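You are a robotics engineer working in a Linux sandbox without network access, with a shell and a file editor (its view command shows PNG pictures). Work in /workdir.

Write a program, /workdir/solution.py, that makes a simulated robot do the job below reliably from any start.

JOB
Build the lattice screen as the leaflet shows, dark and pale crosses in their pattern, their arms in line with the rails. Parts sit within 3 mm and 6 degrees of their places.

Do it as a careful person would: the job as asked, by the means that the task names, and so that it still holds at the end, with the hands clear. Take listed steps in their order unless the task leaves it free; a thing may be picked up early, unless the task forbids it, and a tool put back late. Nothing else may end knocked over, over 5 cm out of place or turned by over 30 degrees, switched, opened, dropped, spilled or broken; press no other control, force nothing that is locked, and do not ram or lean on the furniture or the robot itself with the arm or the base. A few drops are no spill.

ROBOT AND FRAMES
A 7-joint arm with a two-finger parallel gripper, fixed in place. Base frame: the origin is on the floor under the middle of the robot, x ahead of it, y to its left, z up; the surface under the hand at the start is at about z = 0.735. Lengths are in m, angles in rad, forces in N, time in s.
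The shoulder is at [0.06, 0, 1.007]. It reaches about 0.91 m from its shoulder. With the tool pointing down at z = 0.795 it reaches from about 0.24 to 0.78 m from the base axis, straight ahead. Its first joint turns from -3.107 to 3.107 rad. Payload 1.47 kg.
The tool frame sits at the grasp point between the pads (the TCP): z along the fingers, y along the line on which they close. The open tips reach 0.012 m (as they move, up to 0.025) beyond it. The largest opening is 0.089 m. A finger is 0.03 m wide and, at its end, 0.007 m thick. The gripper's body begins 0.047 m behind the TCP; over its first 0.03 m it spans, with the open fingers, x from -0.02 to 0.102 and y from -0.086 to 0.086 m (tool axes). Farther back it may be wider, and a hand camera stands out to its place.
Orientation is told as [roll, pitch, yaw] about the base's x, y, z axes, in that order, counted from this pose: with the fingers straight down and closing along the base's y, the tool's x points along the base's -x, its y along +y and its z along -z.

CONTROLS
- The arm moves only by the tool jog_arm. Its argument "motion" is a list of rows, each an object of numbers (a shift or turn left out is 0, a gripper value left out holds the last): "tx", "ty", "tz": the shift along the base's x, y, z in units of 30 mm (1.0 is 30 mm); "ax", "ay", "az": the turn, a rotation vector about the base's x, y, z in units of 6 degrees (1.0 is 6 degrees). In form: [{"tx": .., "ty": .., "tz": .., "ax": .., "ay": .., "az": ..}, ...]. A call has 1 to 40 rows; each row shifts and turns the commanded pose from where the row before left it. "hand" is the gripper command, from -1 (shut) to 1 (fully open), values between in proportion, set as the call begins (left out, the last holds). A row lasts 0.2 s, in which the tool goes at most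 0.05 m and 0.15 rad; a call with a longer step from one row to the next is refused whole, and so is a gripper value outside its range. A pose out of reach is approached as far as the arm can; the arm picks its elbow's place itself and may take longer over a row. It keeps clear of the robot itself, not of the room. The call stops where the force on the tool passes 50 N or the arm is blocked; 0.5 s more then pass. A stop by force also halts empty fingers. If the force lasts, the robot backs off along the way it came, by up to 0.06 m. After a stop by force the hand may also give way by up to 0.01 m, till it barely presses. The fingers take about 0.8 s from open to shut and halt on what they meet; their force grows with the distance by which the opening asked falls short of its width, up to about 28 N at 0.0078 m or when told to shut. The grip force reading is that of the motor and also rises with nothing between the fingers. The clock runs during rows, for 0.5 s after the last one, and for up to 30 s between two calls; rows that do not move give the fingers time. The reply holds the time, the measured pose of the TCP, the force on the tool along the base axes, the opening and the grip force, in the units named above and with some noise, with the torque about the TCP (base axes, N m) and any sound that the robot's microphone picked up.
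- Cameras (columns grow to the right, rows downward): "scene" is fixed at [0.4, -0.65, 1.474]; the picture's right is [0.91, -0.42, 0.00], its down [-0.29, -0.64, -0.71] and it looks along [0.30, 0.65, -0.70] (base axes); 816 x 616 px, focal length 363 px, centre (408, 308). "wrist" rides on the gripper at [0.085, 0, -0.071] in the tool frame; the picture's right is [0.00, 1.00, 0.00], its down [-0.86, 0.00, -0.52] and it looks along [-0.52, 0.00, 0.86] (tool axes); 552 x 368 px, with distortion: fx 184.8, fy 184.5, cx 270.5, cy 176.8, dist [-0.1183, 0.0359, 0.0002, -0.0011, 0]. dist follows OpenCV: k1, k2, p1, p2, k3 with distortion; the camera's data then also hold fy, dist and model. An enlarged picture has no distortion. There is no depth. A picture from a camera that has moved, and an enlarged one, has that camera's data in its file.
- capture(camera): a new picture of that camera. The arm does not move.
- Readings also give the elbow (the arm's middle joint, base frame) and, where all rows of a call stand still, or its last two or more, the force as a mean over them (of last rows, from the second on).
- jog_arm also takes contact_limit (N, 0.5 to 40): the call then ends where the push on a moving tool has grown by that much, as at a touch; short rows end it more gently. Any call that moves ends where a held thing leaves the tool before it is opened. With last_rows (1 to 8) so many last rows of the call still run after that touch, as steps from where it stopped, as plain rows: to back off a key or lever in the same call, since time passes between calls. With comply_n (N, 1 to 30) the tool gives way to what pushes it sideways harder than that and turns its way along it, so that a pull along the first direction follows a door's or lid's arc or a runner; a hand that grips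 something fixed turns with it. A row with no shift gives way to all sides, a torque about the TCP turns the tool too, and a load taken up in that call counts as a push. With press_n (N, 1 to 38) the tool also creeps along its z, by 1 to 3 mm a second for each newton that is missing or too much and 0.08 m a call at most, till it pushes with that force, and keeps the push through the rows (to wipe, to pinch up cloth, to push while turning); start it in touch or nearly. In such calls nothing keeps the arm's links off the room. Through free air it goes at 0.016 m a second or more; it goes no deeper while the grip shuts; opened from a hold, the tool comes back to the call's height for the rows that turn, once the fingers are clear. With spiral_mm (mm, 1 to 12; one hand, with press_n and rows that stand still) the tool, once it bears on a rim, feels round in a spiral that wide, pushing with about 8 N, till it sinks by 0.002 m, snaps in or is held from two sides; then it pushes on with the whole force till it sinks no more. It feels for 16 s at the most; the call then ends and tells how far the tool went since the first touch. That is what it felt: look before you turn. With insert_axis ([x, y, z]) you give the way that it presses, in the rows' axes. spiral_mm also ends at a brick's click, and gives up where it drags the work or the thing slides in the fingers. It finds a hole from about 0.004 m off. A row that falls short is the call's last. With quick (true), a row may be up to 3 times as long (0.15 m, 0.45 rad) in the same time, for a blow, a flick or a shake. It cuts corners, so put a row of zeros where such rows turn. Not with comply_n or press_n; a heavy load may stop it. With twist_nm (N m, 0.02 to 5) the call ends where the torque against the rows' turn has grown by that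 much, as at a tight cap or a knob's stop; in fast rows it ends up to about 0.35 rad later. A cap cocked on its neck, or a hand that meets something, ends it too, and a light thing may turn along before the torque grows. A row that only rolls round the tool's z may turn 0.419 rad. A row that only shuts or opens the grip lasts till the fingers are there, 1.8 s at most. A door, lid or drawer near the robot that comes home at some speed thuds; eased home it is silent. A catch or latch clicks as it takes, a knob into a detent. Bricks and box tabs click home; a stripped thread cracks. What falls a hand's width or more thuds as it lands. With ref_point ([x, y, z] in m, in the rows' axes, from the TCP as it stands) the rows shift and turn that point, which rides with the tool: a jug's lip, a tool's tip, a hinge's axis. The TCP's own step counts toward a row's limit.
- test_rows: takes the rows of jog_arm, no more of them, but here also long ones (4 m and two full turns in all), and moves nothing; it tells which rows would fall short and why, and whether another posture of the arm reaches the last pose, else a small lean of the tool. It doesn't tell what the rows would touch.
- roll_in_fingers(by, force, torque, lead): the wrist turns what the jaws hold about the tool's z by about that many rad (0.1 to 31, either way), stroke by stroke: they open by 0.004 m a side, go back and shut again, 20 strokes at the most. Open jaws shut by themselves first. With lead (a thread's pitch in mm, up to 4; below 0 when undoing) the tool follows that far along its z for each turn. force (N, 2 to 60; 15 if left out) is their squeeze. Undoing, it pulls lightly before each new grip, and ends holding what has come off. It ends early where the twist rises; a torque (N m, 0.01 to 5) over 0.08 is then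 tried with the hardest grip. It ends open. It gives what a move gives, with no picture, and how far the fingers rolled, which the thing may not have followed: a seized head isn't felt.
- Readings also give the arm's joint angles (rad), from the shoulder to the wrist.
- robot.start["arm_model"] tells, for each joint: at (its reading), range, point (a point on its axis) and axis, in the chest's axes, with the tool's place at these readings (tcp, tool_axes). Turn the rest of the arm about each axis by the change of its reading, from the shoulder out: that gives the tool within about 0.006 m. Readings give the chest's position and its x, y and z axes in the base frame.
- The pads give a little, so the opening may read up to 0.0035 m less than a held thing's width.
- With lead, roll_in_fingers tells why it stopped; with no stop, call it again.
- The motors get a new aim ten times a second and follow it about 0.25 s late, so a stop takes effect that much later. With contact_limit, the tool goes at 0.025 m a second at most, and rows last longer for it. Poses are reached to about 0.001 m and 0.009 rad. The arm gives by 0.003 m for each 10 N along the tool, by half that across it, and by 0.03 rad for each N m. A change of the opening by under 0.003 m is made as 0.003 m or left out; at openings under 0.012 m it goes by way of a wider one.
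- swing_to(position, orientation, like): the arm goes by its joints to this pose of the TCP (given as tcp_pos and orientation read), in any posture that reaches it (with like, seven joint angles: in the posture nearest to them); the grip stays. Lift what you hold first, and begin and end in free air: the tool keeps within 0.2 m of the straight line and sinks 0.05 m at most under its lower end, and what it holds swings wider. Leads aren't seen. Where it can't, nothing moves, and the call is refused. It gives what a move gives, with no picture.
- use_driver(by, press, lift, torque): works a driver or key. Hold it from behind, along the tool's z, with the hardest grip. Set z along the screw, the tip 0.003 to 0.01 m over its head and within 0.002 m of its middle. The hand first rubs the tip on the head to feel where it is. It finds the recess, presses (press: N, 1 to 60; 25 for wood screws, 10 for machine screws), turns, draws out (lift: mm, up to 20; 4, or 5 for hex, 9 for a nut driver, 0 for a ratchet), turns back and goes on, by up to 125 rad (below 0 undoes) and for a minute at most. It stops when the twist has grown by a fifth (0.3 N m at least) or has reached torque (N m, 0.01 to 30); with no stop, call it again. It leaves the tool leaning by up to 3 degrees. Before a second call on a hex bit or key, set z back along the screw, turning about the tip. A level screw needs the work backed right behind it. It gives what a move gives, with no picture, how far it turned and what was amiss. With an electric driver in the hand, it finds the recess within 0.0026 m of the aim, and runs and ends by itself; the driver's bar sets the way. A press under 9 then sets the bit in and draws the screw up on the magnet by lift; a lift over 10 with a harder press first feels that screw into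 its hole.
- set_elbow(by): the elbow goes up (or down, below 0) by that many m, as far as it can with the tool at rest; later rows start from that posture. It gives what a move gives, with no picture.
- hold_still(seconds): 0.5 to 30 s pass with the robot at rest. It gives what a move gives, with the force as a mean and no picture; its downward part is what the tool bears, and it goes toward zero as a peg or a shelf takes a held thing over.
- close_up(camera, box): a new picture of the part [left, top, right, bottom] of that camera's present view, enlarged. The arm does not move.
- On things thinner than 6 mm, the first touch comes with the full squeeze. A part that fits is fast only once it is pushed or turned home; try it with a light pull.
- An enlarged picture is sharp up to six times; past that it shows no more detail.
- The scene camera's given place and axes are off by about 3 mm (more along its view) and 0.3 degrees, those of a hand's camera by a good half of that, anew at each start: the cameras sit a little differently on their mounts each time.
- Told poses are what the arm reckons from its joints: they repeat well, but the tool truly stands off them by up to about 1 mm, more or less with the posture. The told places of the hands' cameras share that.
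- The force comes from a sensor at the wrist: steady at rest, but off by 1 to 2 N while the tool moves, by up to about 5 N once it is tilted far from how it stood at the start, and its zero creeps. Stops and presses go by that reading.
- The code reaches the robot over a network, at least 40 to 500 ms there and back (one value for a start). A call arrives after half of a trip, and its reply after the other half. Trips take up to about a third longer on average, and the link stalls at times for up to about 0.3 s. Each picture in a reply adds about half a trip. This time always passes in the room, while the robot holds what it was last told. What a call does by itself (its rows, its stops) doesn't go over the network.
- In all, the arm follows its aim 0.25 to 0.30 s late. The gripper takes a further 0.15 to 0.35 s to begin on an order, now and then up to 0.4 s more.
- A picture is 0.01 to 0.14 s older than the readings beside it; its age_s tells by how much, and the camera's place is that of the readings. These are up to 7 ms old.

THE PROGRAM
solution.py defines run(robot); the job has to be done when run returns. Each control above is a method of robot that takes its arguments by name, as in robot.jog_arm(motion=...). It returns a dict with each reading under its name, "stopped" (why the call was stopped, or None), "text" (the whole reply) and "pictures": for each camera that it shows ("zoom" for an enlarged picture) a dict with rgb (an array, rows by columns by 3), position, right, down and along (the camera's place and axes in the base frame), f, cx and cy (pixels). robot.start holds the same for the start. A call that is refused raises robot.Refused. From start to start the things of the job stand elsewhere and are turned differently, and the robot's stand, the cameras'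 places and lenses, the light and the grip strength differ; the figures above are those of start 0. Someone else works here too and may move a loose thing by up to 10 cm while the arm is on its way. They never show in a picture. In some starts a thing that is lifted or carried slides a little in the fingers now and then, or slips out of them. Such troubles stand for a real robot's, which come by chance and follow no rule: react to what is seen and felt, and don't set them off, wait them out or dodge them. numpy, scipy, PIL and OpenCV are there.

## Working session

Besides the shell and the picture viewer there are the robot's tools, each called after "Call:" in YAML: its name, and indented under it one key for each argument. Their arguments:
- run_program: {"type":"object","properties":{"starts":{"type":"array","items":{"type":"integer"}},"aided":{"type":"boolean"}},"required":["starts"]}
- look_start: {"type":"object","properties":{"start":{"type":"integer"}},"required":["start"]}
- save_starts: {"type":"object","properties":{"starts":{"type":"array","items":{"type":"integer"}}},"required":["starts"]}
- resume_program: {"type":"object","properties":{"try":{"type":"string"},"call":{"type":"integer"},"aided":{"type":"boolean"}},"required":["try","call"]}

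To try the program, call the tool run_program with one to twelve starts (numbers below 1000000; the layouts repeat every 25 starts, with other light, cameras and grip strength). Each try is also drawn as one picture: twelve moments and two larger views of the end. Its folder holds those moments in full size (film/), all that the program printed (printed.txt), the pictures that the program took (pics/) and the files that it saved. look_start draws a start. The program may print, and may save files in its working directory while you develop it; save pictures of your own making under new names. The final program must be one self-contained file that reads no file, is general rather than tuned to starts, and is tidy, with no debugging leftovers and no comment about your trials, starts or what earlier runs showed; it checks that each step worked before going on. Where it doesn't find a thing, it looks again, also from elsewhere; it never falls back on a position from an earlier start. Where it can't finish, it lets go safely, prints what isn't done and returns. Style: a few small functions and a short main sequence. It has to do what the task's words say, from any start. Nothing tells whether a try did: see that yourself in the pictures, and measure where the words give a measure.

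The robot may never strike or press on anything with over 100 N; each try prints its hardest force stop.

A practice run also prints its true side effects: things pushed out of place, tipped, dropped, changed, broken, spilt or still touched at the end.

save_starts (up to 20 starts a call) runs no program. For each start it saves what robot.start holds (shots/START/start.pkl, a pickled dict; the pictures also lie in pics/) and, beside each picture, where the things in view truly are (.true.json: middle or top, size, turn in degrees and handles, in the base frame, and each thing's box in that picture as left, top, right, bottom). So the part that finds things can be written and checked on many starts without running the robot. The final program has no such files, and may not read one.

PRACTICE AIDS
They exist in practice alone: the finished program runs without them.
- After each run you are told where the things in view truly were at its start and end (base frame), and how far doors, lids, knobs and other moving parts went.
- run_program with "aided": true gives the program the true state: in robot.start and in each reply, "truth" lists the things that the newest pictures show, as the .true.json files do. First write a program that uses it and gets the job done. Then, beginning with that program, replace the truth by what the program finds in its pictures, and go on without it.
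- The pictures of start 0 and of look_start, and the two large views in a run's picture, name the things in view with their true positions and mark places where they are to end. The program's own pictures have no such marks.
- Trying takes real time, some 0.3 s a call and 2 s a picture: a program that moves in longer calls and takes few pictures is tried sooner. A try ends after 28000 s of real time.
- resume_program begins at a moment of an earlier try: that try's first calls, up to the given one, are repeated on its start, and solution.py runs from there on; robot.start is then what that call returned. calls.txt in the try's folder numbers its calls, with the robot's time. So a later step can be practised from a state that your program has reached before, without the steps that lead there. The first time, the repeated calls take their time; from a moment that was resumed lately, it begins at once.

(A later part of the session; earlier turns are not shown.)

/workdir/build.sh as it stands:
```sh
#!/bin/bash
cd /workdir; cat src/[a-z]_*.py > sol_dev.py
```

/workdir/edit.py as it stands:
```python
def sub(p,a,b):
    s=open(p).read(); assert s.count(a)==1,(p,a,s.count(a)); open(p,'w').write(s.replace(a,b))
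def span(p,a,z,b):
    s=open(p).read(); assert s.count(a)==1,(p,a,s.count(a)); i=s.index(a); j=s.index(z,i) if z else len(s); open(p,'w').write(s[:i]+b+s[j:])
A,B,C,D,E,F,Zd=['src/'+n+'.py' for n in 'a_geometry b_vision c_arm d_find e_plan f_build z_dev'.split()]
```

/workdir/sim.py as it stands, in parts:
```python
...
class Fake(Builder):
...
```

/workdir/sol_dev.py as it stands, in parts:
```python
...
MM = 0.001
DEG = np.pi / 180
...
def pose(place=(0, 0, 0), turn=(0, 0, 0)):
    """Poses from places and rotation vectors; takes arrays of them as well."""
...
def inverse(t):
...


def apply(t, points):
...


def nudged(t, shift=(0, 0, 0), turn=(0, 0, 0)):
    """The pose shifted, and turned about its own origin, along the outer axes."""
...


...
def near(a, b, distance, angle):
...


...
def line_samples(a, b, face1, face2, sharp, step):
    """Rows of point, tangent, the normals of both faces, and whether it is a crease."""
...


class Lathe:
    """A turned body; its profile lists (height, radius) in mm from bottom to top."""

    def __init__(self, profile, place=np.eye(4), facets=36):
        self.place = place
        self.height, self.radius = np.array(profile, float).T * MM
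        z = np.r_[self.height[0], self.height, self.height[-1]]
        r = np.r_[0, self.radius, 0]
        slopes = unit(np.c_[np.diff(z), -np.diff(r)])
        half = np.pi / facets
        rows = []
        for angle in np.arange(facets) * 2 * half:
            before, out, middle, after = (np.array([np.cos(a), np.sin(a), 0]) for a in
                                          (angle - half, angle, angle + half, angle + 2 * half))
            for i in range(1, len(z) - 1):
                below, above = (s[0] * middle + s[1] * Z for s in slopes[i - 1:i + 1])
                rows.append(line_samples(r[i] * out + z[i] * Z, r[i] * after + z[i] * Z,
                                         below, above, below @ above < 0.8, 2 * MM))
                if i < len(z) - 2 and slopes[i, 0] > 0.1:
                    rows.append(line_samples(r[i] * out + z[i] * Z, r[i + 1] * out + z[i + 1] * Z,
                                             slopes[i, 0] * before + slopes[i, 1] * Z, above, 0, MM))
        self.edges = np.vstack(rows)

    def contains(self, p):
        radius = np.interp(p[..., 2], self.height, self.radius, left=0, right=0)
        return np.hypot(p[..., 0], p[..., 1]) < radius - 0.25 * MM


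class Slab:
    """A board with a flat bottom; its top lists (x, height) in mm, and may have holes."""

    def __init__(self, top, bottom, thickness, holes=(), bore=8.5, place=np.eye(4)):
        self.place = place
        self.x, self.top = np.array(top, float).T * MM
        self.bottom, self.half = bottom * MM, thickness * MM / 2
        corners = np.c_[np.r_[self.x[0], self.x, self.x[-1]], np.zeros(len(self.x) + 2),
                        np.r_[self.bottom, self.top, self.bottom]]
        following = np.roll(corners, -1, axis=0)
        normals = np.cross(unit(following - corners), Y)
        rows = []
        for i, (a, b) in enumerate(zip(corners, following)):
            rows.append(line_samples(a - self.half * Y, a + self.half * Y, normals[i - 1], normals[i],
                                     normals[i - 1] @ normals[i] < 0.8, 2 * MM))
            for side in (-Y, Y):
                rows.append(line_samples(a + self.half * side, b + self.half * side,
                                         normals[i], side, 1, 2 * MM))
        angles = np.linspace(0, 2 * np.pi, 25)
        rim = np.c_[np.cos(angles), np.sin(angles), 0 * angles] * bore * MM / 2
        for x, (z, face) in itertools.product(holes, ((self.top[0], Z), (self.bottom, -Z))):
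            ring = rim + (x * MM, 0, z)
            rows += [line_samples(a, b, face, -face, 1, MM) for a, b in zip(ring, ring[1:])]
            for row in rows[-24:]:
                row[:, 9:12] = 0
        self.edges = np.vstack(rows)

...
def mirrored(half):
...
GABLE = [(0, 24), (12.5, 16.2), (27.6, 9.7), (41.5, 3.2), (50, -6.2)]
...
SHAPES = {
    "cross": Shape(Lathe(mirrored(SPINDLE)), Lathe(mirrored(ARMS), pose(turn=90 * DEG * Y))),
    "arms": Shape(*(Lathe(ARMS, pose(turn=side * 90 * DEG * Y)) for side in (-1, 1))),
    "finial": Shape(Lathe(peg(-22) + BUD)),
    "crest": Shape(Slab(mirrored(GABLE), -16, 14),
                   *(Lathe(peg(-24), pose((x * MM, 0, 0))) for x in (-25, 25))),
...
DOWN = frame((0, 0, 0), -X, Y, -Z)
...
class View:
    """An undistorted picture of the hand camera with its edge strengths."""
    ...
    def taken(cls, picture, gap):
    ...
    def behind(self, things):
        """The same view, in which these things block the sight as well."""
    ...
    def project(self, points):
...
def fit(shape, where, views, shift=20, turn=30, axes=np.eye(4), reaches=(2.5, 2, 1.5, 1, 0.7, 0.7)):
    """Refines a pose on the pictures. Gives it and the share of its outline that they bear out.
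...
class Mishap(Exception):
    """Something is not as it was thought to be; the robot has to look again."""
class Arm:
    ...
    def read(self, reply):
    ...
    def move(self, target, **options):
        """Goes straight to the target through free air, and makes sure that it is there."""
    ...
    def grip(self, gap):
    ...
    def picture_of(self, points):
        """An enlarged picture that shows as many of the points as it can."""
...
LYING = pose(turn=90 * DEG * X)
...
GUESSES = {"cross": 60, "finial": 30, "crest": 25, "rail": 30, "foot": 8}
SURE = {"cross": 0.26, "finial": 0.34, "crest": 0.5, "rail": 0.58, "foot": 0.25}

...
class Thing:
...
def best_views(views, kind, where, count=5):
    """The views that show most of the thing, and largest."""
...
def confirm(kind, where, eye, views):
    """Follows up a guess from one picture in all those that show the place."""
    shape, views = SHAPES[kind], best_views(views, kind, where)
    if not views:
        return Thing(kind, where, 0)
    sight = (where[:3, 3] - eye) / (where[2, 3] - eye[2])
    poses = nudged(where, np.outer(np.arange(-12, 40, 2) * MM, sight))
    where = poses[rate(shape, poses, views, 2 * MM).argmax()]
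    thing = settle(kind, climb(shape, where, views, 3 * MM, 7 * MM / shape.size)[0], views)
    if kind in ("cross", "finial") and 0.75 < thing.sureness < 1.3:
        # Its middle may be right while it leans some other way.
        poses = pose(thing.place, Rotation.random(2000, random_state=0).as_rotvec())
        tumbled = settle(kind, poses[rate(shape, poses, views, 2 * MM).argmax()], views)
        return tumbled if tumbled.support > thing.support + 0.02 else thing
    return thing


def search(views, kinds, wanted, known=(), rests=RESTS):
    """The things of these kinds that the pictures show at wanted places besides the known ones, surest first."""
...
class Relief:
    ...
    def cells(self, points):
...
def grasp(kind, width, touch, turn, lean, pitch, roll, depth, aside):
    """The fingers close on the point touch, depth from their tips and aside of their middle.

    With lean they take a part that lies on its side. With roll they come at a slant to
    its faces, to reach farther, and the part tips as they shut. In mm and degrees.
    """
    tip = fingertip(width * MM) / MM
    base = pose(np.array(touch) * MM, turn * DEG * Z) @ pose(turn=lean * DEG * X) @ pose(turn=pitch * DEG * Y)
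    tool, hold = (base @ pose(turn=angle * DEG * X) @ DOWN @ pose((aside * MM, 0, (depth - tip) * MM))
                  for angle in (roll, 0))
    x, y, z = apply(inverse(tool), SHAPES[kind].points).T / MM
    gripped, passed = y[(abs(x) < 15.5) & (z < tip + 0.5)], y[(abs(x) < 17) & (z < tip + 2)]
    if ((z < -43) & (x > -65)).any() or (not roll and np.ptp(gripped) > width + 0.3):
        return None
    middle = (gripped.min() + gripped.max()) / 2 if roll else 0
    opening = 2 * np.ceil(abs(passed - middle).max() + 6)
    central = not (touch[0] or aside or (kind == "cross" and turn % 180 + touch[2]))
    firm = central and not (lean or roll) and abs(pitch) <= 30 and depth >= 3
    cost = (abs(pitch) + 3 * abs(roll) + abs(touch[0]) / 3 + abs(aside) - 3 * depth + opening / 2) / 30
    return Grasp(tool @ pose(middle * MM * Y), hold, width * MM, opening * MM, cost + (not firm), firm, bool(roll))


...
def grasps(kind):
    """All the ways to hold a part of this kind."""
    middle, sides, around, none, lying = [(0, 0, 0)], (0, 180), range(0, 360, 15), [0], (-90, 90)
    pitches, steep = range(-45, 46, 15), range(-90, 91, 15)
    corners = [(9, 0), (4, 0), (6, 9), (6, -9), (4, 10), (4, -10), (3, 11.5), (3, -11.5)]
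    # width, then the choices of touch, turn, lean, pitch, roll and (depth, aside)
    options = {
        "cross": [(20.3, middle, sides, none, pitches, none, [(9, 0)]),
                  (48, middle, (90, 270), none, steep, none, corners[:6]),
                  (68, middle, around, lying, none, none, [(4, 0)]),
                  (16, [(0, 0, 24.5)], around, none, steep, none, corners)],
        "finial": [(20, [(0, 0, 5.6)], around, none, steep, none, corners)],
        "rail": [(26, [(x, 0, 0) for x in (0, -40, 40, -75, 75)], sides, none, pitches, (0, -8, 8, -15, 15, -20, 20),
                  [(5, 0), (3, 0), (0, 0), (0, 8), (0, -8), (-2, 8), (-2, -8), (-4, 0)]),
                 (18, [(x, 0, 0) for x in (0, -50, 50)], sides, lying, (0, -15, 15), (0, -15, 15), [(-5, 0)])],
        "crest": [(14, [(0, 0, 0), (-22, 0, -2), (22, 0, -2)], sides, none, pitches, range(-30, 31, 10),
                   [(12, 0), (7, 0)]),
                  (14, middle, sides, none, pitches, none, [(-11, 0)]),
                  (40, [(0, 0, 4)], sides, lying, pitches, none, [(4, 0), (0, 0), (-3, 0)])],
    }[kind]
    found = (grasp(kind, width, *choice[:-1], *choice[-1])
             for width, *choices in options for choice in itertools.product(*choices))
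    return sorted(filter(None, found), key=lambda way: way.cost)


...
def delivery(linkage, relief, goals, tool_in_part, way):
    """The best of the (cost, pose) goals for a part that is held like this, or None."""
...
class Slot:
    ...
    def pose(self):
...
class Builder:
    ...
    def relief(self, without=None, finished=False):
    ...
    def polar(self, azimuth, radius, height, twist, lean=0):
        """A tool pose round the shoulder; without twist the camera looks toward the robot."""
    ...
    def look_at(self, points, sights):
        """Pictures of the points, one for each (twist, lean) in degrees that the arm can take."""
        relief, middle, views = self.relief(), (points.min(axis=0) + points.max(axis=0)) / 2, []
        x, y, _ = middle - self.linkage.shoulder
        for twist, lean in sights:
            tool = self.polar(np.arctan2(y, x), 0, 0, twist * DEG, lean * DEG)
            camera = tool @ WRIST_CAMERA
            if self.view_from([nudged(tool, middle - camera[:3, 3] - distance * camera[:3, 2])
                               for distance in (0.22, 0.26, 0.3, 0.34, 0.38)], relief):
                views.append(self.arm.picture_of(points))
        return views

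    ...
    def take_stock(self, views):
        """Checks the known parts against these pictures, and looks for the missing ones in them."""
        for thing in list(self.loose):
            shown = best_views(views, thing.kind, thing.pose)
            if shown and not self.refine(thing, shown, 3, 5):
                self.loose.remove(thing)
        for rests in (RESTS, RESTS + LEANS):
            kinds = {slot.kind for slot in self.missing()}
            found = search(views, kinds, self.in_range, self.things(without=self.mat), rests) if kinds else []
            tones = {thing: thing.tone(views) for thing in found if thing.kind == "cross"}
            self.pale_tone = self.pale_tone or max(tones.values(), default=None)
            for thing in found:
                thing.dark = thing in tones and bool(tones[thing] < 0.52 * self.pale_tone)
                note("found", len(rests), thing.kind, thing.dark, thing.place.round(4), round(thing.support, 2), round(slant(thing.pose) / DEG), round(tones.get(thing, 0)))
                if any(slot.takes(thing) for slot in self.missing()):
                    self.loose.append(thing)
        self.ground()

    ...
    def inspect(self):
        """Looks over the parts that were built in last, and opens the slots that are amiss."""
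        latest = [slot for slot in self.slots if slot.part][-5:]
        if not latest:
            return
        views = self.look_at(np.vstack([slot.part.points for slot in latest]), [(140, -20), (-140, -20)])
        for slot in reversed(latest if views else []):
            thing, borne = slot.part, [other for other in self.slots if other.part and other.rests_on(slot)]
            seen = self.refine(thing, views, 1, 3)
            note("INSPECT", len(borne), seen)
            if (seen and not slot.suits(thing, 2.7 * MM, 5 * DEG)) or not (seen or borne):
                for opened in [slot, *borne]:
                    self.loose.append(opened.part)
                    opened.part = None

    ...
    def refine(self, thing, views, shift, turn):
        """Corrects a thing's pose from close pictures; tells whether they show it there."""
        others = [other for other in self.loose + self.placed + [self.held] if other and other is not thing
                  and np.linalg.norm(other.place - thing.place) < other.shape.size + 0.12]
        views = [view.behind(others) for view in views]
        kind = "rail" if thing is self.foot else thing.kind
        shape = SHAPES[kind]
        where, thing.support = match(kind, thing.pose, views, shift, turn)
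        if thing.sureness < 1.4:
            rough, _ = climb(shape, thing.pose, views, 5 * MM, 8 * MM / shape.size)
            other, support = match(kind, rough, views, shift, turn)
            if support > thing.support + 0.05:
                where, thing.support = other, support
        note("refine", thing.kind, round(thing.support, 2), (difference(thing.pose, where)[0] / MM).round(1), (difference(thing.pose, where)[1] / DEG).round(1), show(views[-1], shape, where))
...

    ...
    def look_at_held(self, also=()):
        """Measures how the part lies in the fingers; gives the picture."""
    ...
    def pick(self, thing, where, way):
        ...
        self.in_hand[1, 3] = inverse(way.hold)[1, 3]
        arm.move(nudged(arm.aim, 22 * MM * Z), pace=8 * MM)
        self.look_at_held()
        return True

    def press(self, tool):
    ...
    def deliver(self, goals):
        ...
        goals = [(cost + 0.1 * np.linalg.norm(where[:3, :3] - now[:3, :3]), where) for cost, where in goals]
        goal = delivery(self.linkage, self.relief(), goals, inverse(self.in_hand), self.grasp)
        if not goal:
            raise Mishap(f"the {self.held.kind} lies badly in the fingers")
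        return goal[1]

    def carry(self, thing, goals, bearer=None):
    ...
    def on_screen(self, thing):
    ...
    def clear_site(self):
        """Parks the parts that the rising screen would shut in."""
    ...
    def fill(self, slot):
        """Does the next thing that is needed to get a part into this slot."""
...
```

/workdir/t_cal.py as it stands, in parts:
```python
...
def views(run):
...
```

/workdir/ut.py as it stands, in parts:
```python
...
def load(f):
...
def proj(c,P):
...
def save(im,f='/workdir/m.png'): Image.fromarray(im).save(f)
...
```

View /workdir/m.png

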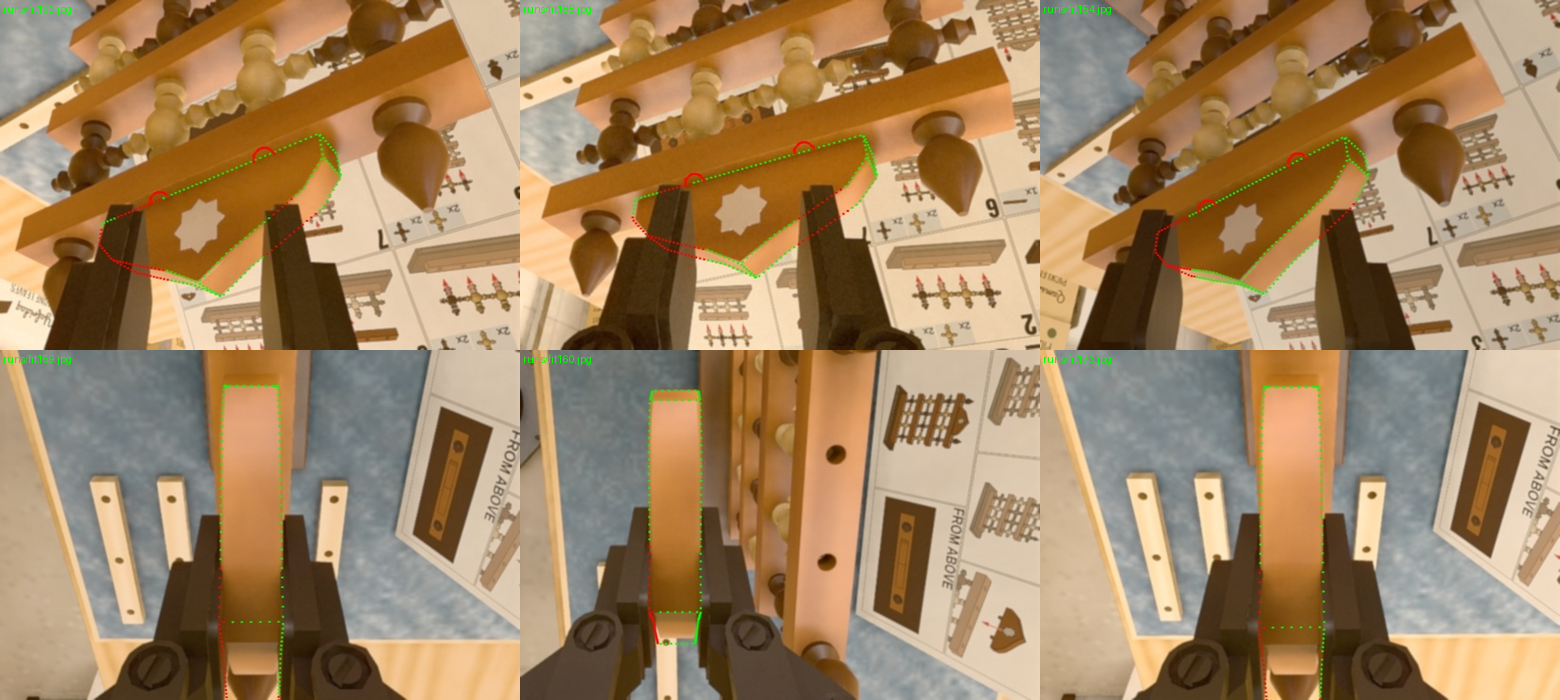

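```bash
cd /workdir && s=10; n=$(grep -n "MISHAP the finial lies badly" runs/014_start$s/log.txt | head -1 | cut -d: -f1); sed -n "$((n-14)),$((n+14))p" runs/014_start$s/log.txt | cut -c1-200; grep -E "^[0-9]+ (found|foot|feet|missing)" runs/014_start10/log.txt | grep -E "finial|foot|missing"| cut -c1-200; grep -E "^[0-9]+ (found|foot|feet|missing)" runs/013_start10/log.txt | grep -E "finial|foot|missing"| cut -c1-200 | head
```

```text
205     1153.9 [0.3452, 0.4613, 1.067] [-0.049, 0.014, 2.356] F [0.1, -0.6, -0.1] gap 0.0336 j 0.065 1.826 None
206     1157.2 [0.525, 0.3339, 1.1062] [-0.204, 0.593, 2.302] F [-0.3, 0.2, -0.2] gap 0.0336 j -0.051 1.77 None
206     1160.3 [0.7748, 0.1855, 1.0791] [-0.039, 0.78, 2.576] F [-0.2, -0.2, -0.1] gap 0.0336 j -0.178 1.201 None
206     1163.2 [0.7749, 0.1858, 0.8059] [-0.039, 0.78, 2.576] F [-0.4, 0.1, 0.5] gap 0.0336 j -0.328 1.665 None
206     1164.0 [0.7747, 0.1858, 0.8061] [-0.039, 0.78, 2.576] F [-0.5, 0.0, 0.2] gap 0.0336 j -0.328 1.665 None
206 refine finial 0.8 [-0.3  0.2  0. ] [-0.6 -0.4 -0. ] fit172
206     1165.2 [0.7859, 0.1794, 0.791] [-0.038, 0.793, 2.576] F [-0.3, -0.3, -0.3] gap 0.0336 j -0.339 1.672 None
206     1167.6 [0.8077, 0.168, 0.7665] [-0.035, 0.79, 2.578] F [0.1, -0.4, 0.2] gap 0.0336 j -0.321 1.632 None
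206 refine finial 0.8 [-0.1  0.1  0.2] [-0.7  0.7  0. ] fit173
206     1168.9 [0.8077, 0.1681, 0.7666] [-0.017, 0.791, 2.59] F [0.0, -0.3, -0.8] gap 0.0336 j -0.316 1.618 None
206     1170.3 [0.8078, 0.1681, 0.7666] [-0.009, 0.783, 2.595] F [0.1, -0.5, 0.1] gap 0.0196 j -0.307 1.6 None
206     1171.7 [0.8074, 0.1676, 0.7885] [-0.009, 0.783, 2.595] F [-0.2, -0.6, 0.1] gap 0.0196 j -0.298 1.573 None
207 held finial ((0.82), ([ 0.1, -0.2,  0.2]), ([ 0.3, -0.1, -0.3])) ((0.82), ([ 0.1, -0.2,  0.2]), ([ 0.2, -0.1, -0.4])) 
207 fit174
207 MISHAP the finial lies badly in the fingers
207     1175.1 [0.8072, 0.1673, 0.7973] [-0.009, 0.783, 2.595] F [-0.1, -0.5, -0.6] gap 0.0196 j -0.297 1.562 None
208     1177.5 [0.7769, 0.1986, 0.8016] [-0.028, 0.627, 2.443] F [-0.5, -0.7, 0.3] gap 0.0 j -0.18 1.517 stopped in row 4: the held thing left the tool; the commanded pose is now the measured one
208     1181.2 [0.7775, 0.199, 0.764] [-0.026, 0.625, 2.447] F [-0.5, -0.4, 0.3] gap 0.0 j -0.192 1.548 stopped in row 16: the force on the tool changed by as much as was asked; the commanded pose now
208     1182.6 [0.7769, 0.1989, 0.7647] [-0.026, 0.625, 2.447] F [-0.5, 0.5, 1.6] gap 0.034 j -0.192 1.548 None
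208     1184.5 [0.7552, 0.2144, 0.8004] [-0.026, 0.625, 2.447] F [-0.1, -0.1, 0.1] gap 0.034 j -0.197 1.569 None
208     1186.1 [0.7407, 0.225, 0.8248] [-0.026, 0.625, 2.447] F [-0.4, -0.1, 0.3] gap 0.034 j -0.197 1.578 None
208     1187.3 [0.7398, 0.2247, 0.8446] [-0.026, 0.625, 2.447] F [-0.5, -0.4, -0.4] gap 0.034 j -0.194 1.555 None
208     1190.3 [0.569, 0.2382, 1.0144] [-0.231, 0.129, 1.909] F [-0.3, 0.0, 0.3] gap 0.034 j -0.094 1.789 None
208     1192.7 [0.4003, 0.3411, 1.0689] [0.0, -0.349, 1.574] F [0.1, -0.6, -0.3] gap 0.034 j 0.009 2.124 None
208     1193.6 [0.4008, 0.341, 1.0689] [0.0, -0.349, 1.574] F [0.2, -0.8, -0.5] gap 0.034 j 0.009 2.122 None
208     1197.1 [0.3775, 0.3608, 1.0695] [-0.189, 0.11, -3.001] F [0.5, -0.3, 0.4] gap 0.034 j 0.028 0.628 None
208     1200.3 [0.3534, 0.3797, 1.0697] [0.234, 0.04, -1.272] F [0.1, -0.1, -0.2] gap 0.034 j 0.047 -0.866 None
208     1203.3 [0.3339, 0.3959, 1.0691] [-0.002, -0.351, 0.173] F [0.3, -0.8, 0.0] gap 0.034 j -0.01 -2.115 None
208     1204.2 [0.334, 0.3958, 1.069] [0.0, -0.351, 0.171] F [0.1, -0.9, 0.2] gap 0.034 j -0.01 -2.114 None
16 foot [[ 0.707   0.7072  0.0009  0.4011]  [-0.7072  0.707   0.001   0.4078]  [ 0.     -0.0013  1.      0.769 ]  [ 0.      0.      0.      1.    ]] mount [ 0.04 -1.73  3.69 -0.55 -0.39 -2.93] 0.83189
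62 found 9 finial False [0.82   0.1616 0.7452] 0.59 90 0
62 found 9 finial False [0.5838 0.3005 0.7655] 0.59 1 0
62 missing []
86 foot [[ 0.7067  0.7075  0.0041  0.401 ]  [-0.7075  0.7067  0.0044  0.4078]  [ 0.0002 -0.006   1.      0.7692]  [ 0.      0.      0.      1.    ]] mount [-0.07 -1.32  3.44  0.17 -0.42 -2.77] 0.87435
108 missing []
219 found 9 finial False [0.8227 0.1488 0.7455] 0.61 90 0
219 found 9 finial False [ 0.95   -0.1505  0.7508] 0.51 87 0
219 missing []
226 missing []
233 missing []
16 foot [[ 0.7075  0.7067  0.      0.4012]  [-0.7067  0.7075  0.      0.4079]  [ 0.     -0.      1.      0.7687]  [ 0.      0.      0.      1.    ]] mount [-0.02 -1.52  3.69  0.17 -0.04 -3.17] 0.83620
57 found 9 finial False [0.5836 0.3004 0.7652] 0.59 0 0
57 found 9 finial False [0.8201 0.1617 0.745 ] 0.59 90 0
57 missing []
88 missing []
214 missing []
259 missing []
323 missing []
343 missing []
364 missing []
```

```bash
cd /workdir; ls runs/014_start10/*.pkl; ls runs/014_start10/pics | wc -l; cat t_replay.py | head -30; cat ut.py
```

```text
runs/014_start10/lay001.pkl
runs/014_start10/lay026.pkl
runs/014_start10/lay181.pkl
runs/014_start10/lay188.pkl
runs/014_start10/lay195.pkl
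570
"""Replays the first survey of a run from its stored pictures."""
import sys, glob, pickle, time, resource, numpy as np
import sol_dev as S, ut
from sol_dev import *
import sim
def replay(run):
    s=int(run.split('start')[1]); fs=sorted(glob.glob(f'runs/{run}/pics/*_zoom.png'),key=lambda f:int(f.split('/')[-1].split('_')[0]))
    start=pickle.load(open(f'shots/0/start.pkl','rb')); A=S.Arm; S.Arm=lambda r:sim.FakeArm(start); b=Builder(None); S.Arm=A
    View.mount=np.eye(4)
    V=[View.taken(ut.load(f),0.0887) for f in fs[:36]]
    b.look_at=lambda *a:V[28:36]
    views=V[:28]; views+=b.find_foot(views); b.take_stock(views)
    return b,views
if __name__=='__main__':
    for run in sys.argv[1:]:
        t=time.time(); b,_=replay(run); s=int(run.split('start')[1])
        print(run,round(time.time()-t),'s',resource.getrusage(0).ru_maxrss//1000,'MB',[str(x) for x in b.missing()])
        tr=ut.truth(s%25)
        for th in b.loose:
            o=min(tr,key=lambda t:np.linalg.norm(th.place-t['centre']))
            yaw=np.degrees(np.arctan2(th.pose[1,0],th.pose[0,0]))
            print(th.kind,th.dark,th.place.round(3),round(th.support,2),'slant',round(slant(th.pose)/DEG),'yaw',round(yaw%180),'|',o['name'][:12],round(np.linalg.norm(th.place-o['centre'])*1000,1),[v for k,v in o.items() if 'turn' in k or 'yaw' in k])
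import json,numpy as np,cv2,glob
from PIL import Image
def load(f):
    d=json.load(open(f.replace('.png','.json')))
    d={k:(np.array(v) if isinstance(v,list) else v) for k,v in d.items()}
    d['rgb']=np.array(Image.open(f).convert('RGB')); return d
def proj(c,P):
    v=np.asarray(P)-c['position']; z=v@c['along']; x=v@c['right']/z; y=v@c['down']/z
    if 'dist' in c:
        k=c['dist']; q=x*x+y*y; r=1+k[0]*q+k[1]*q*q
        x,y=x*r+2*k[2]*x*y+k[3]*(q+2*x*x), y*r+k[2]*(q+2*y*y)+2*k[3]*x*y
    return np.stack([c['cx']+c['f']*x,c['cy']+c.get('fy',c['f'])*y],-1)
def rect(c,O,ex,ey,w,h,res,grid=None):
    xs=np.arange(-w/2,w/2,res); ys=np.arange(h/2,-h/2,-res)
    P=np.array(O)+xs[None,:,None]*np.array(ex)+ys[:,None,None]*np.array(ey)
    uv=proj(c,P).astype(np.float32)
    im=cv2.remap(c['rgb'],uv[...,0],uv[...,1],cv2.INTER_CUBIC)
    if grid:
        o=im.copy()
        for k in range(-200,200):
            x=int(round((k*grid+w/2)/res)); y=int(round((h/2-k*grid)/res))
            col=(0,255,0) if k%5==0 else (255,255,255)
            cv2.line(o,(x,0),(x,9999),col,1); cv2.line(o,(0,y),(9999,y),col,1)
            if k%5==0:
                cv2.putText(im,f'{k*grid*1000:.0f}',(x+2,12),0,0.45,(0,0,255),1); cv2.putText(im,f'{k*grid*1000:.0f}',(2,y-2),0,0.45,(0,0,255),1)
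        im=cv2.addWeighted(im,0.8,o,0.2,0)
    return im
def save(im,f='/workdir/m.png'): Image.fromarray(im).save(f)
def ray(c,u,v): 
    return c['along']+c['right']*(u-c['cx'])/c['f']+c['down']*(v-c['cy'])/c['f']
def at(c,u,v,z):
    d=ray(c,u,v); return c['position']+d*(z-c['position'][2])/d[2]
U=np.array([1,-1,0])/2**.5; V=np.array([1,1,0])/2**.5
B={0:(0,.571),1:(0,.671),2:(0,.521),3:(-.1,.621),4:(-.05,.621),5:(0,.521),6:(.05,.671),7:(-.05,.621),8:(-.15,.571),9:(0,.621),10:(0,.571),11:(-.1,.571)}
def W(s,u,v,z): return U*(B[s][0]+u)+V*(B[s][1]+v)+np.array([0,0,z])
def overlay(S,view,items,half=None,mag=1,centre=None):
    im=np.clip(255*(view.rgb/255)**0.7,0,255).astype(np.uint8)
    o=np.zeros(2)
    if half:
        c=view.project(items[0][1][:3,3] if centre is None else centre); h=half*view.scale(items[0][1][:3,3]); 
        mag=mag/(2*h); o=c-h
        im=cv2.warpAffine(im,np.array([[mag,0,-o[0]*mag],[0,mag,-o[1]*mag]]),(int(round(2*h*mag)),)*2,flags=cv2.INTER_CUBIC)
    else: im=cv2.warpAffine(im,np.array([[mag,0,0],[0,mag,0.]]),(int(im.shape[1]*mag),int(im.shape[0]*mag)),flags=cv2.INTER_CUBIC)
    for shape,T in items:
        e=shape.outline((S.inverse(T)@view.camera)[:3,3])
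        for p in (view.project(S.apply(T,e[:,:3]))-o)*mag:
            if abs(p).max()<5000: cv2.circle(im,tuple(np.round(p*16).astype(int)),10,(0,255,0),-1,cv2.LINE_AA,4)
    return im
def tile(ims,c):
    h=max(i.shape[0] for i in ims); w=max(i.shape[1] for i in ims)
    out=np.zeros((h*((len(ims)+c-1)//c),w*c,3),np.uint8)
    for k,i in enumerate(ims): out[k//c*h:k//c*h+i.shape[0],k%c*w:k%c*w+i.shape[1]]=i
    return out
def truth(s): return json.load(open(f'/workdir/shots/{s}/pics/000_scene.true.json'))['things']
```

```bash
cd /workdir && cat > t_star2.py <<'EOF'
import glob, pickle, numpy as np, ut, cv2
from sol_dev import *
View.mount=pose(np.array([-0.07,-1.32,3.44])*MM,np.array([0.17,-0.42,-2.77])*MM)
T=[t for k,t,d in pickle.load(open('runs/014_start10/lay026.pkl','rb')) if k=='crest'][0]
fs=sorted(glob.glob('runs/014_start10/pics/*_zoom.png'),key=lambda f:int(f.split('/')[-1].split('_')[0]))
c=[]
for f in fs[60:]:
    p=ut.load(f); d=np.linalg.norm(p['position']-T[:3,3]); q=ut.proj(p,T[:3,3])
    if d<0.2 and abs(q-(276,186)).max()<90: c.append(f)
print(c)
V=[View.taken(ut.load(f),0.052) for f in c[:8]]
out=[]
for f,v in zip(c,V):
    w,s=fit(SHAPES['crest'],T,[v],2,4); print(f,round(s,2))
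    if s>0.8:
        side=np.sign(w[2,1]); xs=np.arange(-20,20,0.05); zs=np.arange(22,-18,-0.05)
        P=apply(w,np.stack(np.broadcast_arrays(xs[None]*MM,side*7*MM,zs[:,None]*MM),-1))
        im=cv2.remap(v.rgb,v.project(P).astype(np.float32),None,cv2.INTER_CUBIC); out.append(im)
        g=im[...,2].astype(float); m=(g>(g[400,400]+g[700,100])/2).astype(np.uint8); n,l=cv2.connectedComponents(m); m=l==l[400,400]
        y,x=np.nonzero(m); cx,cz=xs[x].mean(),zs[y].mean(); r=np.hypot(xs[x]-cx,zs[y]-cz); a=np.degrees(np.arctan2(zs[y]-cz,xs[x]-cx))%45
        print('centre',round(cx,2),round(cz,2),'area',m.sum()*0.0025,[round(r[abs(a-k)<1.5].max(),1) for k in np.arange(0,45,5.625)])
ut.save(np.hstack(out[:2]))
EOF
python t_star2.py
```

```text
['runs/014_start10/pics/686_zoom.png', 'runs/014_start10/pics/689_zoom.png', 'runs/014_start10/pics/693_zoom.png']
runs/014_start10/pics/686_zoom.png 0.86
centre 0.37 1.85 area 293.6475 [np.float64(11.1), np.float64(10.5), np.float64(9.7), np.float64(9.1), np.float64(8.8), np.float64(9.2), np.float64(9.7), np.float64(10.5)]
runs/014_start10/pics/689_zoom.png 0.82
centre 0.85 1.84 area 300.15500000000003 [np.float64(11.2), np.float64(10.6), np.float64(9.8), np.float64(9.2), np.float64(8.9), np.float64(9.4), np.float64(10.0), np.float64(10.8)]
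runs/014_start10/pics/693_zoom.png 0.15
```

```bash
cd /workdir && cat > /tmp/e3.py <<'EOF'
from edit import *
sub(A,'''class Lathe:
''','''def marks(ring, face):
    """Samples of a line that is drawn on a face; they show as long as the face does."""
    return [line_samples(a, b, face, 0 * face, 1, 1.5 * MM) for a, b in zip(ring, ring[1:])]


class Lathe:
''')
sub(A,'''    """A board with a flat bottom; its top lists (x, height) in mm, and may have holes."""

    def __init__(self, top, bottom, thickness, holes=(), bore=8.5, place=np.eye(4)):
        self.place = place
''','''    """A board with a flat bottom, holes and an inlay; top and inlay list (x, height) in mm."""

    def __init__(self, top, bottom, thickness, holes=(), bore=8.5, inlay=()):
        self.place = np.eye(4)
''')
span(A,'''            ring = rim + (x * MM, 0, z)''','''        self.edges = np.vstack(rows)''','''            rows += marks(rim + (x * MM, 0, z), face)
        for side in (-1, 1):    # with so short a normal, the inlay doesn't count at grazing sights
            rows += marks(np.array([(x * MM, side * self.half, z * MM) for x, z in inlay]), 0.03 * side * Y)
''')
sub(A,'''BUD = ''','''STAR = [(r * np.cos(k * np.pi / 8), 2 + r * np.sin(k * np.pi / 8)) for k, r in zip(range(17), [11.3, 8.7] * 9)]
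BUD = ''')
sub(A,'Slab(mirrored(GABLE), -16, 14)','Slab(mirrored(GABLE), -16, 14, inlay=STAR)')
# grasps
sub(E,'''    base = pose(np.array(touch) * MM, turn * DEG * Z) @ pose(turn=lean * DEG * X) @ pose(turn=pitch * DEG * Y)
    tool, hold = (base @ pose(turn=angle * DEG * X) @ DOWN @ pose((aside * MM, 0, (depth - tip) * MM))
                  for angle in (roll, 0))
''','''    base = pose(np.array(touch) * MM, turn * DEG * Z) @ pose(turn=lean * DEG * X) @ pose(turn=pitch * DEG * Y)
    tool, hold = (base @ pose(turn=angle * DEG * X) @ DOWN @ pose((aside * MM, 0, (depth - tip) * MM))
                  for angle in (roll, 0))
''')
sub(E,'(68, middle, around, lying, none, none, [(4, 0)]),','(68, middle, around, lying, none, none, corners[1:]),')
sub(E,'''        "finial": [(20, [(0, 0, 5.6)], around, none, steep, none, corners)],''','''        "finial": [(20, [(0, 0, 5.6)], around, none, range(-135, 136, 15), none, corners),
                   (44, middle, around, lying, none, none, corners[1:])],''')
# deliver
sub(F,'''        goal = delivery(self.linkage, self.relief(), goals, inverse(self.in_hand), self.grasp)
        if not goal:
            raise Mishap(f"the {self.held.kind} lies badly in the fingers")
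        return goal[1]
''','''        really, planned = inverse(self.in_hand), self.grasp.hold
        for hold in [really] + [planned] * bool(near(self.in_hand, inverse(planned), 1.5 * MM, 5 * DEG)):
            goal = delivery(self.linkage, self.relief(), goals, hold, self.grasp)
            if goal:
                return goal[1]
        raise Mishap(f"the {self.held.kind} lies badly in the fingers")
''')
sub(F,'''        arm.move(nudged(arm.aim, 22 * MM * Z), pace=8 * MM)
        self.look_at_held()
''','''        arm.move(nudged(arm.aim, 22 * MM * Z), pace=8 * MM)
        if not (thing.kind == "crest" and way.firm and self.on_screen(thing)):
            self.look_at_held()
''')
sub(F,'''                views.append(self.arm.picture_of(points))
''','''                if self.arm.gap < 0.08:
                    self.arm.grip(0.089)
                views.append(self.arm.picture_of(points))
''')
sub(F,'''            seen = self.refine(thing, views, 1, 3)
''','''            seen = self.refine(thing, views, 1, 3) or (
                not borne and self.refine(thing, self.look_at(thing.points, [(110, -10), (-110, -10), (90, 0)]), 1, 3))
''')
sub(F,'''            shown = best_views(views, thing.kind, thing.pose)
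''','''            shown, thing.moves = best_views(views, thing.kind, thing.pose), min(thing.moves, 1)
''')
EOF
python /tmp/e3.py && ./build.sh && cat > t_insp.py <<'EOF'
import glob, pickle, sys, numpy as np, ut, cv2
from sol_dev import *
import re
for run in sys.argv[1:]:
    log=open(f'runs/{run}/log.txt').read()
    m=np.array(re.search(r'mount \[(.*?)\]',log).group(1).split(),float)*MM; View.mount=pose(m[:3],m[3:])
    P=np.array(re.findall(r'MISFIT crest .*? \[(.*?)\]',log)[0].split(),float)
    T=pose(P,-45*DEG*Z); rail=Thing('rail',nudged(T,-25*MM*Z))
    fs=sorted(glob.glob(f'runs/{run}/pics/*_zoom.png'),key=lambda f:int(f.split('/')[-1].split('_')[0]))
    res=[]
    for f in fs[120:]:
        p=ut.load(f); d=np.linalg.norm(p['position']-P); q=ut.proj(p,P)
        if d<0.3 and abs(q-(276,186)).max()<130:
            v=View.taken(p,0.0336).behind([rail]); w,s=fit(SHAPES['crest'],T,[v],1,3); res.append(round(s,2))
    print(run,[float(x) for x in res[-22:]])
EOF
python t_insp.py 014_start25 014_start28 014_start36; cp sol_dev.py /tmp/new.py; cp solution.py sol_dev.py; python t_insp.py 014_start25 014_start28 014_start36; cp /tmp/new.py sol_dev.py
```

```text
014_start25 [0.54, 0.62, 0.67, 0.82, 0.3, 0.06, 0.65, 0.52, 0.63, 0.68, 0.79, 0.23, 0.07, 0.64, 0.56, 0.62, 0.54, 0.59, 0.6, 0.64, 0.59, 0.66]
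014_start28 [0.56, 0.69, 0.77, 0.32, 0.07, 0.06, 0.06, 0.66, 0.48, 0.56, 0.5, 0.57, 0.67, 0.65, 0.56, 0.61, 0.68, 0.66, 0.56, 0.61, 0.69, 0.64]
014_start36 [0.56, 0.65, 0.78, 0.15, 0.08, 0.06, 0.62, 0.48, 0.59, 0.58, 0.8, 0.22, 0.06, 0.53, 0.47, 0.58, 0.47, 0.56, 0.53, 0.66, 0.52, 0.64]
014_start25 [0.53, 0.51, 0.67, 0.82, 0.3, 0.06, 0.65, 0.42, 0.54, 0.68, 0.79, 0.23, 0.07, 0.64, 0.48, 0.54, 0.45, 0.51, 0.54, 0.58, 0.53, 0.59]
014_start28 [0.48, 0.69, 0.77, 0.32, 0.08, 0.07, 0.07, 0.66, 0.43, 0.45, 0.48, 0.46, 0.75, 0.65, 0.54, 0.54, 0.76, 0.66, 0.51, 0.51, 0.75, 0.64]
014_start36 [0.46, 0.65, 0.78, 0.15, 0.1, 0.08, 0.62, 0.48, 0.5, 0.58, 0.8, 0.22, 0.08, 0.53, 0.46, 0.51, 0.48, 0.44, 0.48, 0.6, 0.46, 0.55]
```

```bash
cd /workdir && cat > /tmp/e4.py <<'EOF'
from edit import *
sub(D,'"crest": 0.5,','"crest": 0.45,')
sub(F,'''        others = [other for other in self.loose + self.placed + [self.held]''','''        if not views:
            return False
        others = [other for other in self.loose + self.placed + [self.held]''')
EOF
python /tmp/e4.py; ./build.sh; cat > t_cov.py <<'EOF'
from sim import *
kind,rest,n,seed=sys.argv[1],sys.argv[2],int(sys.argv[3]),int(sys.argv[4]); rmin=float(sys.argv[5]) if len(sys.argv)>5 else 0
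rng=np.random.default_rng(seed); bad=0; t0=time.time()
for i in range(n):
    b=Fake(int(rng.choice([0,1,2,6,8]))); b.loose=[]
    k={'finial':16,'crest':15,'cross':int(rng.choice([0,6,11])),'rail':int(rng.choice([4,9,14]))}[kind]
    for sl in b.slots[:k]: sl.part=Thing(sl.kind,sl.pose)
    rel=b.relief(); R=LYING if rest=='lying' else np.eye(4); skin=apply(R,SHAPES[kind].skin)
    while True:
        u,v,a=rng.uniform(-.5,.5),rng.uniform(-.2,.2),rng.uniform(0,360)
        lev=-0.025 if abs(u)<0.385 else -0.034
        T=b.foot.pose@pose((u,v,lev-skin[:,2].min()),a*DEG*Z)@R; th=Thing(kind,T,1,b.slots[k].dark); r=np.linalg.norm((T[:3,3]-b.linkage.shoulder)[:2])
        P=th.points; h=rel.layers[rel.cells(P)][:,0]-1.5*MM
        if rmin<r<0.83 and (h<P[:,2].min()+1*MM).all(): break
    b.loose=[th]; b.slots=b.slots[:k+1]+[s for s in b.slots[k+1:]]; msg=''
    try:
        for _ in range(6):
            if b.slots[k].part: break
            b.fill(b.slots[k])
    except Mishap as m: msg=str(m)
    if not b.slots[k].part:
        bad+=1; az=np.degrees(np.arctan2(*(T[:3,3]-b.linkage.shoulder)[1::-1])); ax=T[:3,2] if kind in('finial','cross') else T[:3,0]
        print('FAIL k',k,'u %.3f v %.3f a %.0f r %.3f axis-vs-radial %.0f'%(u,v,a,r,(np.degrees(np.arctan2(ax[1],ax[0]))-az+180)%360-180),msg,b.story,flush=True)
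print(kind,rest,'bad',bad,'of',n,round(time.time()-t0),'s')
EOF
(OMP_NUM_THREADS=1 timeout 560 python t_cov.py finial lying 30 0 0.72 > a.txt 2>&1 & OMP_NUM_THREADS=1 timeout 560 python t_cov.py finial lying 40 1 > b.txt 2>&1; wait; cat a.txt b.txt | cut -c1-200)
```

```text
FAIL k 16 u 0.107 v 0.092 a 196 r 0.724 axis-vs-radial 20 no finial can be taken []
FAIL k 16 u 0.248 v 0.144 a 89 r 0.800 axis-vs-radial -76 no finial can be taken []
FAIL k 16 u -0.219 v 0.092 a 205 r 0.749 axis-vs-radial -9 no finial can be taken []
finial lying bad 3 of 30 297 s
FAIL k 16 u 0.038 v -0.068 a 284 r 0.462 axis-vs-radial 103 no finial can be taken []
FAIL k 16 u 0.287 v -0.123 a 289 r 0.560 axis-vs-radial 134 no finial can be taken []
FAIL k 16 u -0.120 v 0.090 a 235 r 0.729 axis-vs-radial 46 no finial can be taken []
FAIL k 16 u -0.205 v 0.108 a 189 r 0.754 axis-vs-radial -23 no finial can be taken []
FAIL k 16 u -0.268 v 0.136 a 140 r 0.811 axis-vs-radial -59 no finial can be taken []
FAIL k 16 u 0.125 v 0.077 a 188 r 0.612 axis-vs-radial 15 no finial can be taken []
FAIL k 16 u -0.140 v 0.057 a 137 r 0.711 axis-vs-radial -58 no finial can be taken []
FAIL k 16 u -0.112 v 0.117 a 218 r 0.763 axis-vs-radial 26 no finial can be taken []
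finial lying bad 8 of 40 404 s
```

```bash
cd /workdir && python - <<'EOF'
s=open('t_cov.py').read()
s=s.replace("    for sl in b.slots[:k]: sl.part=Thing(sl.kind,sl.pose)\n","")
s=s.replace("    try:\n","    try:\n        b.clear_site()\n        for sl in b.slots[:k]: sl.part=Thing(sl.kind,sl.pose)\n        b.arm.tool=b.arm.aim=b.polar(0.8,0.4,1.15,-90*DEG)\n")
open('t_cov.py','w').write(s)
EOF
(OMP_NUM_THREADS=1 timeout 560 python t_cov.py finial lying 30 0 0.72 > a.txt 2>&1 & OMP_NUM_THREADS=1 timeout 560 python t_cov.py finial lying 40 1 > b.txt 2>&1; wait; cat a.txt b.txt | cut -c1-200)
```

```text
FAIL k 16 u 0.107 v 0.092 a 196 r 0.724 axis-vs-radial 20 no finial can be taken []
FAIL k 16 u 0.248 v 0.144 a 89 r 0.800 axis-vs-radial -76 no finial can be taken []
FAIL k 16 u -0.219 v 0.092 a 205 r 0.749 axis-vs-radial -9 no finial can be taken []
finial lying bad 3 of 30 314 s
FAIL k 16 u 0.038 v -0.068 a 284 r 0.462 axis-vs-radial 103 no finial can be taken []
FAIL k 16 u 0.287 v -0.123 a 289 r 0.560 axis-vs-radial 134 no finial can be taken []
FAIL k 16 u -0.120 v 0.090 a 235 r 0.729 axis-vs-radial 46 no finial can be taken []
FAIL k 16 u -0.205 v 0.108 a 189 r 0.754 axis-vs-radial -23 no finial can be taken []
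FAIL k 16 u -0.268 v 0.136 a 140 r 0.811 axis-vs-radial -59 no finial can be taken []
FAIL k 16 u 0.125 v 0.077 a 188 r 0.612 axis-vs-radial 15 no finial can be taken []
FAIL k 16 u -0.140 v 0.057 a 137 r 0.711 axis-vs-radial -58 no finial can be taken []
FAIL k 16 u -0.112 v 0.117 a 218 r 0.763 axis-vs-radial 26 no finial can be taken []
finial lying bad 8 of 40 419 s
```

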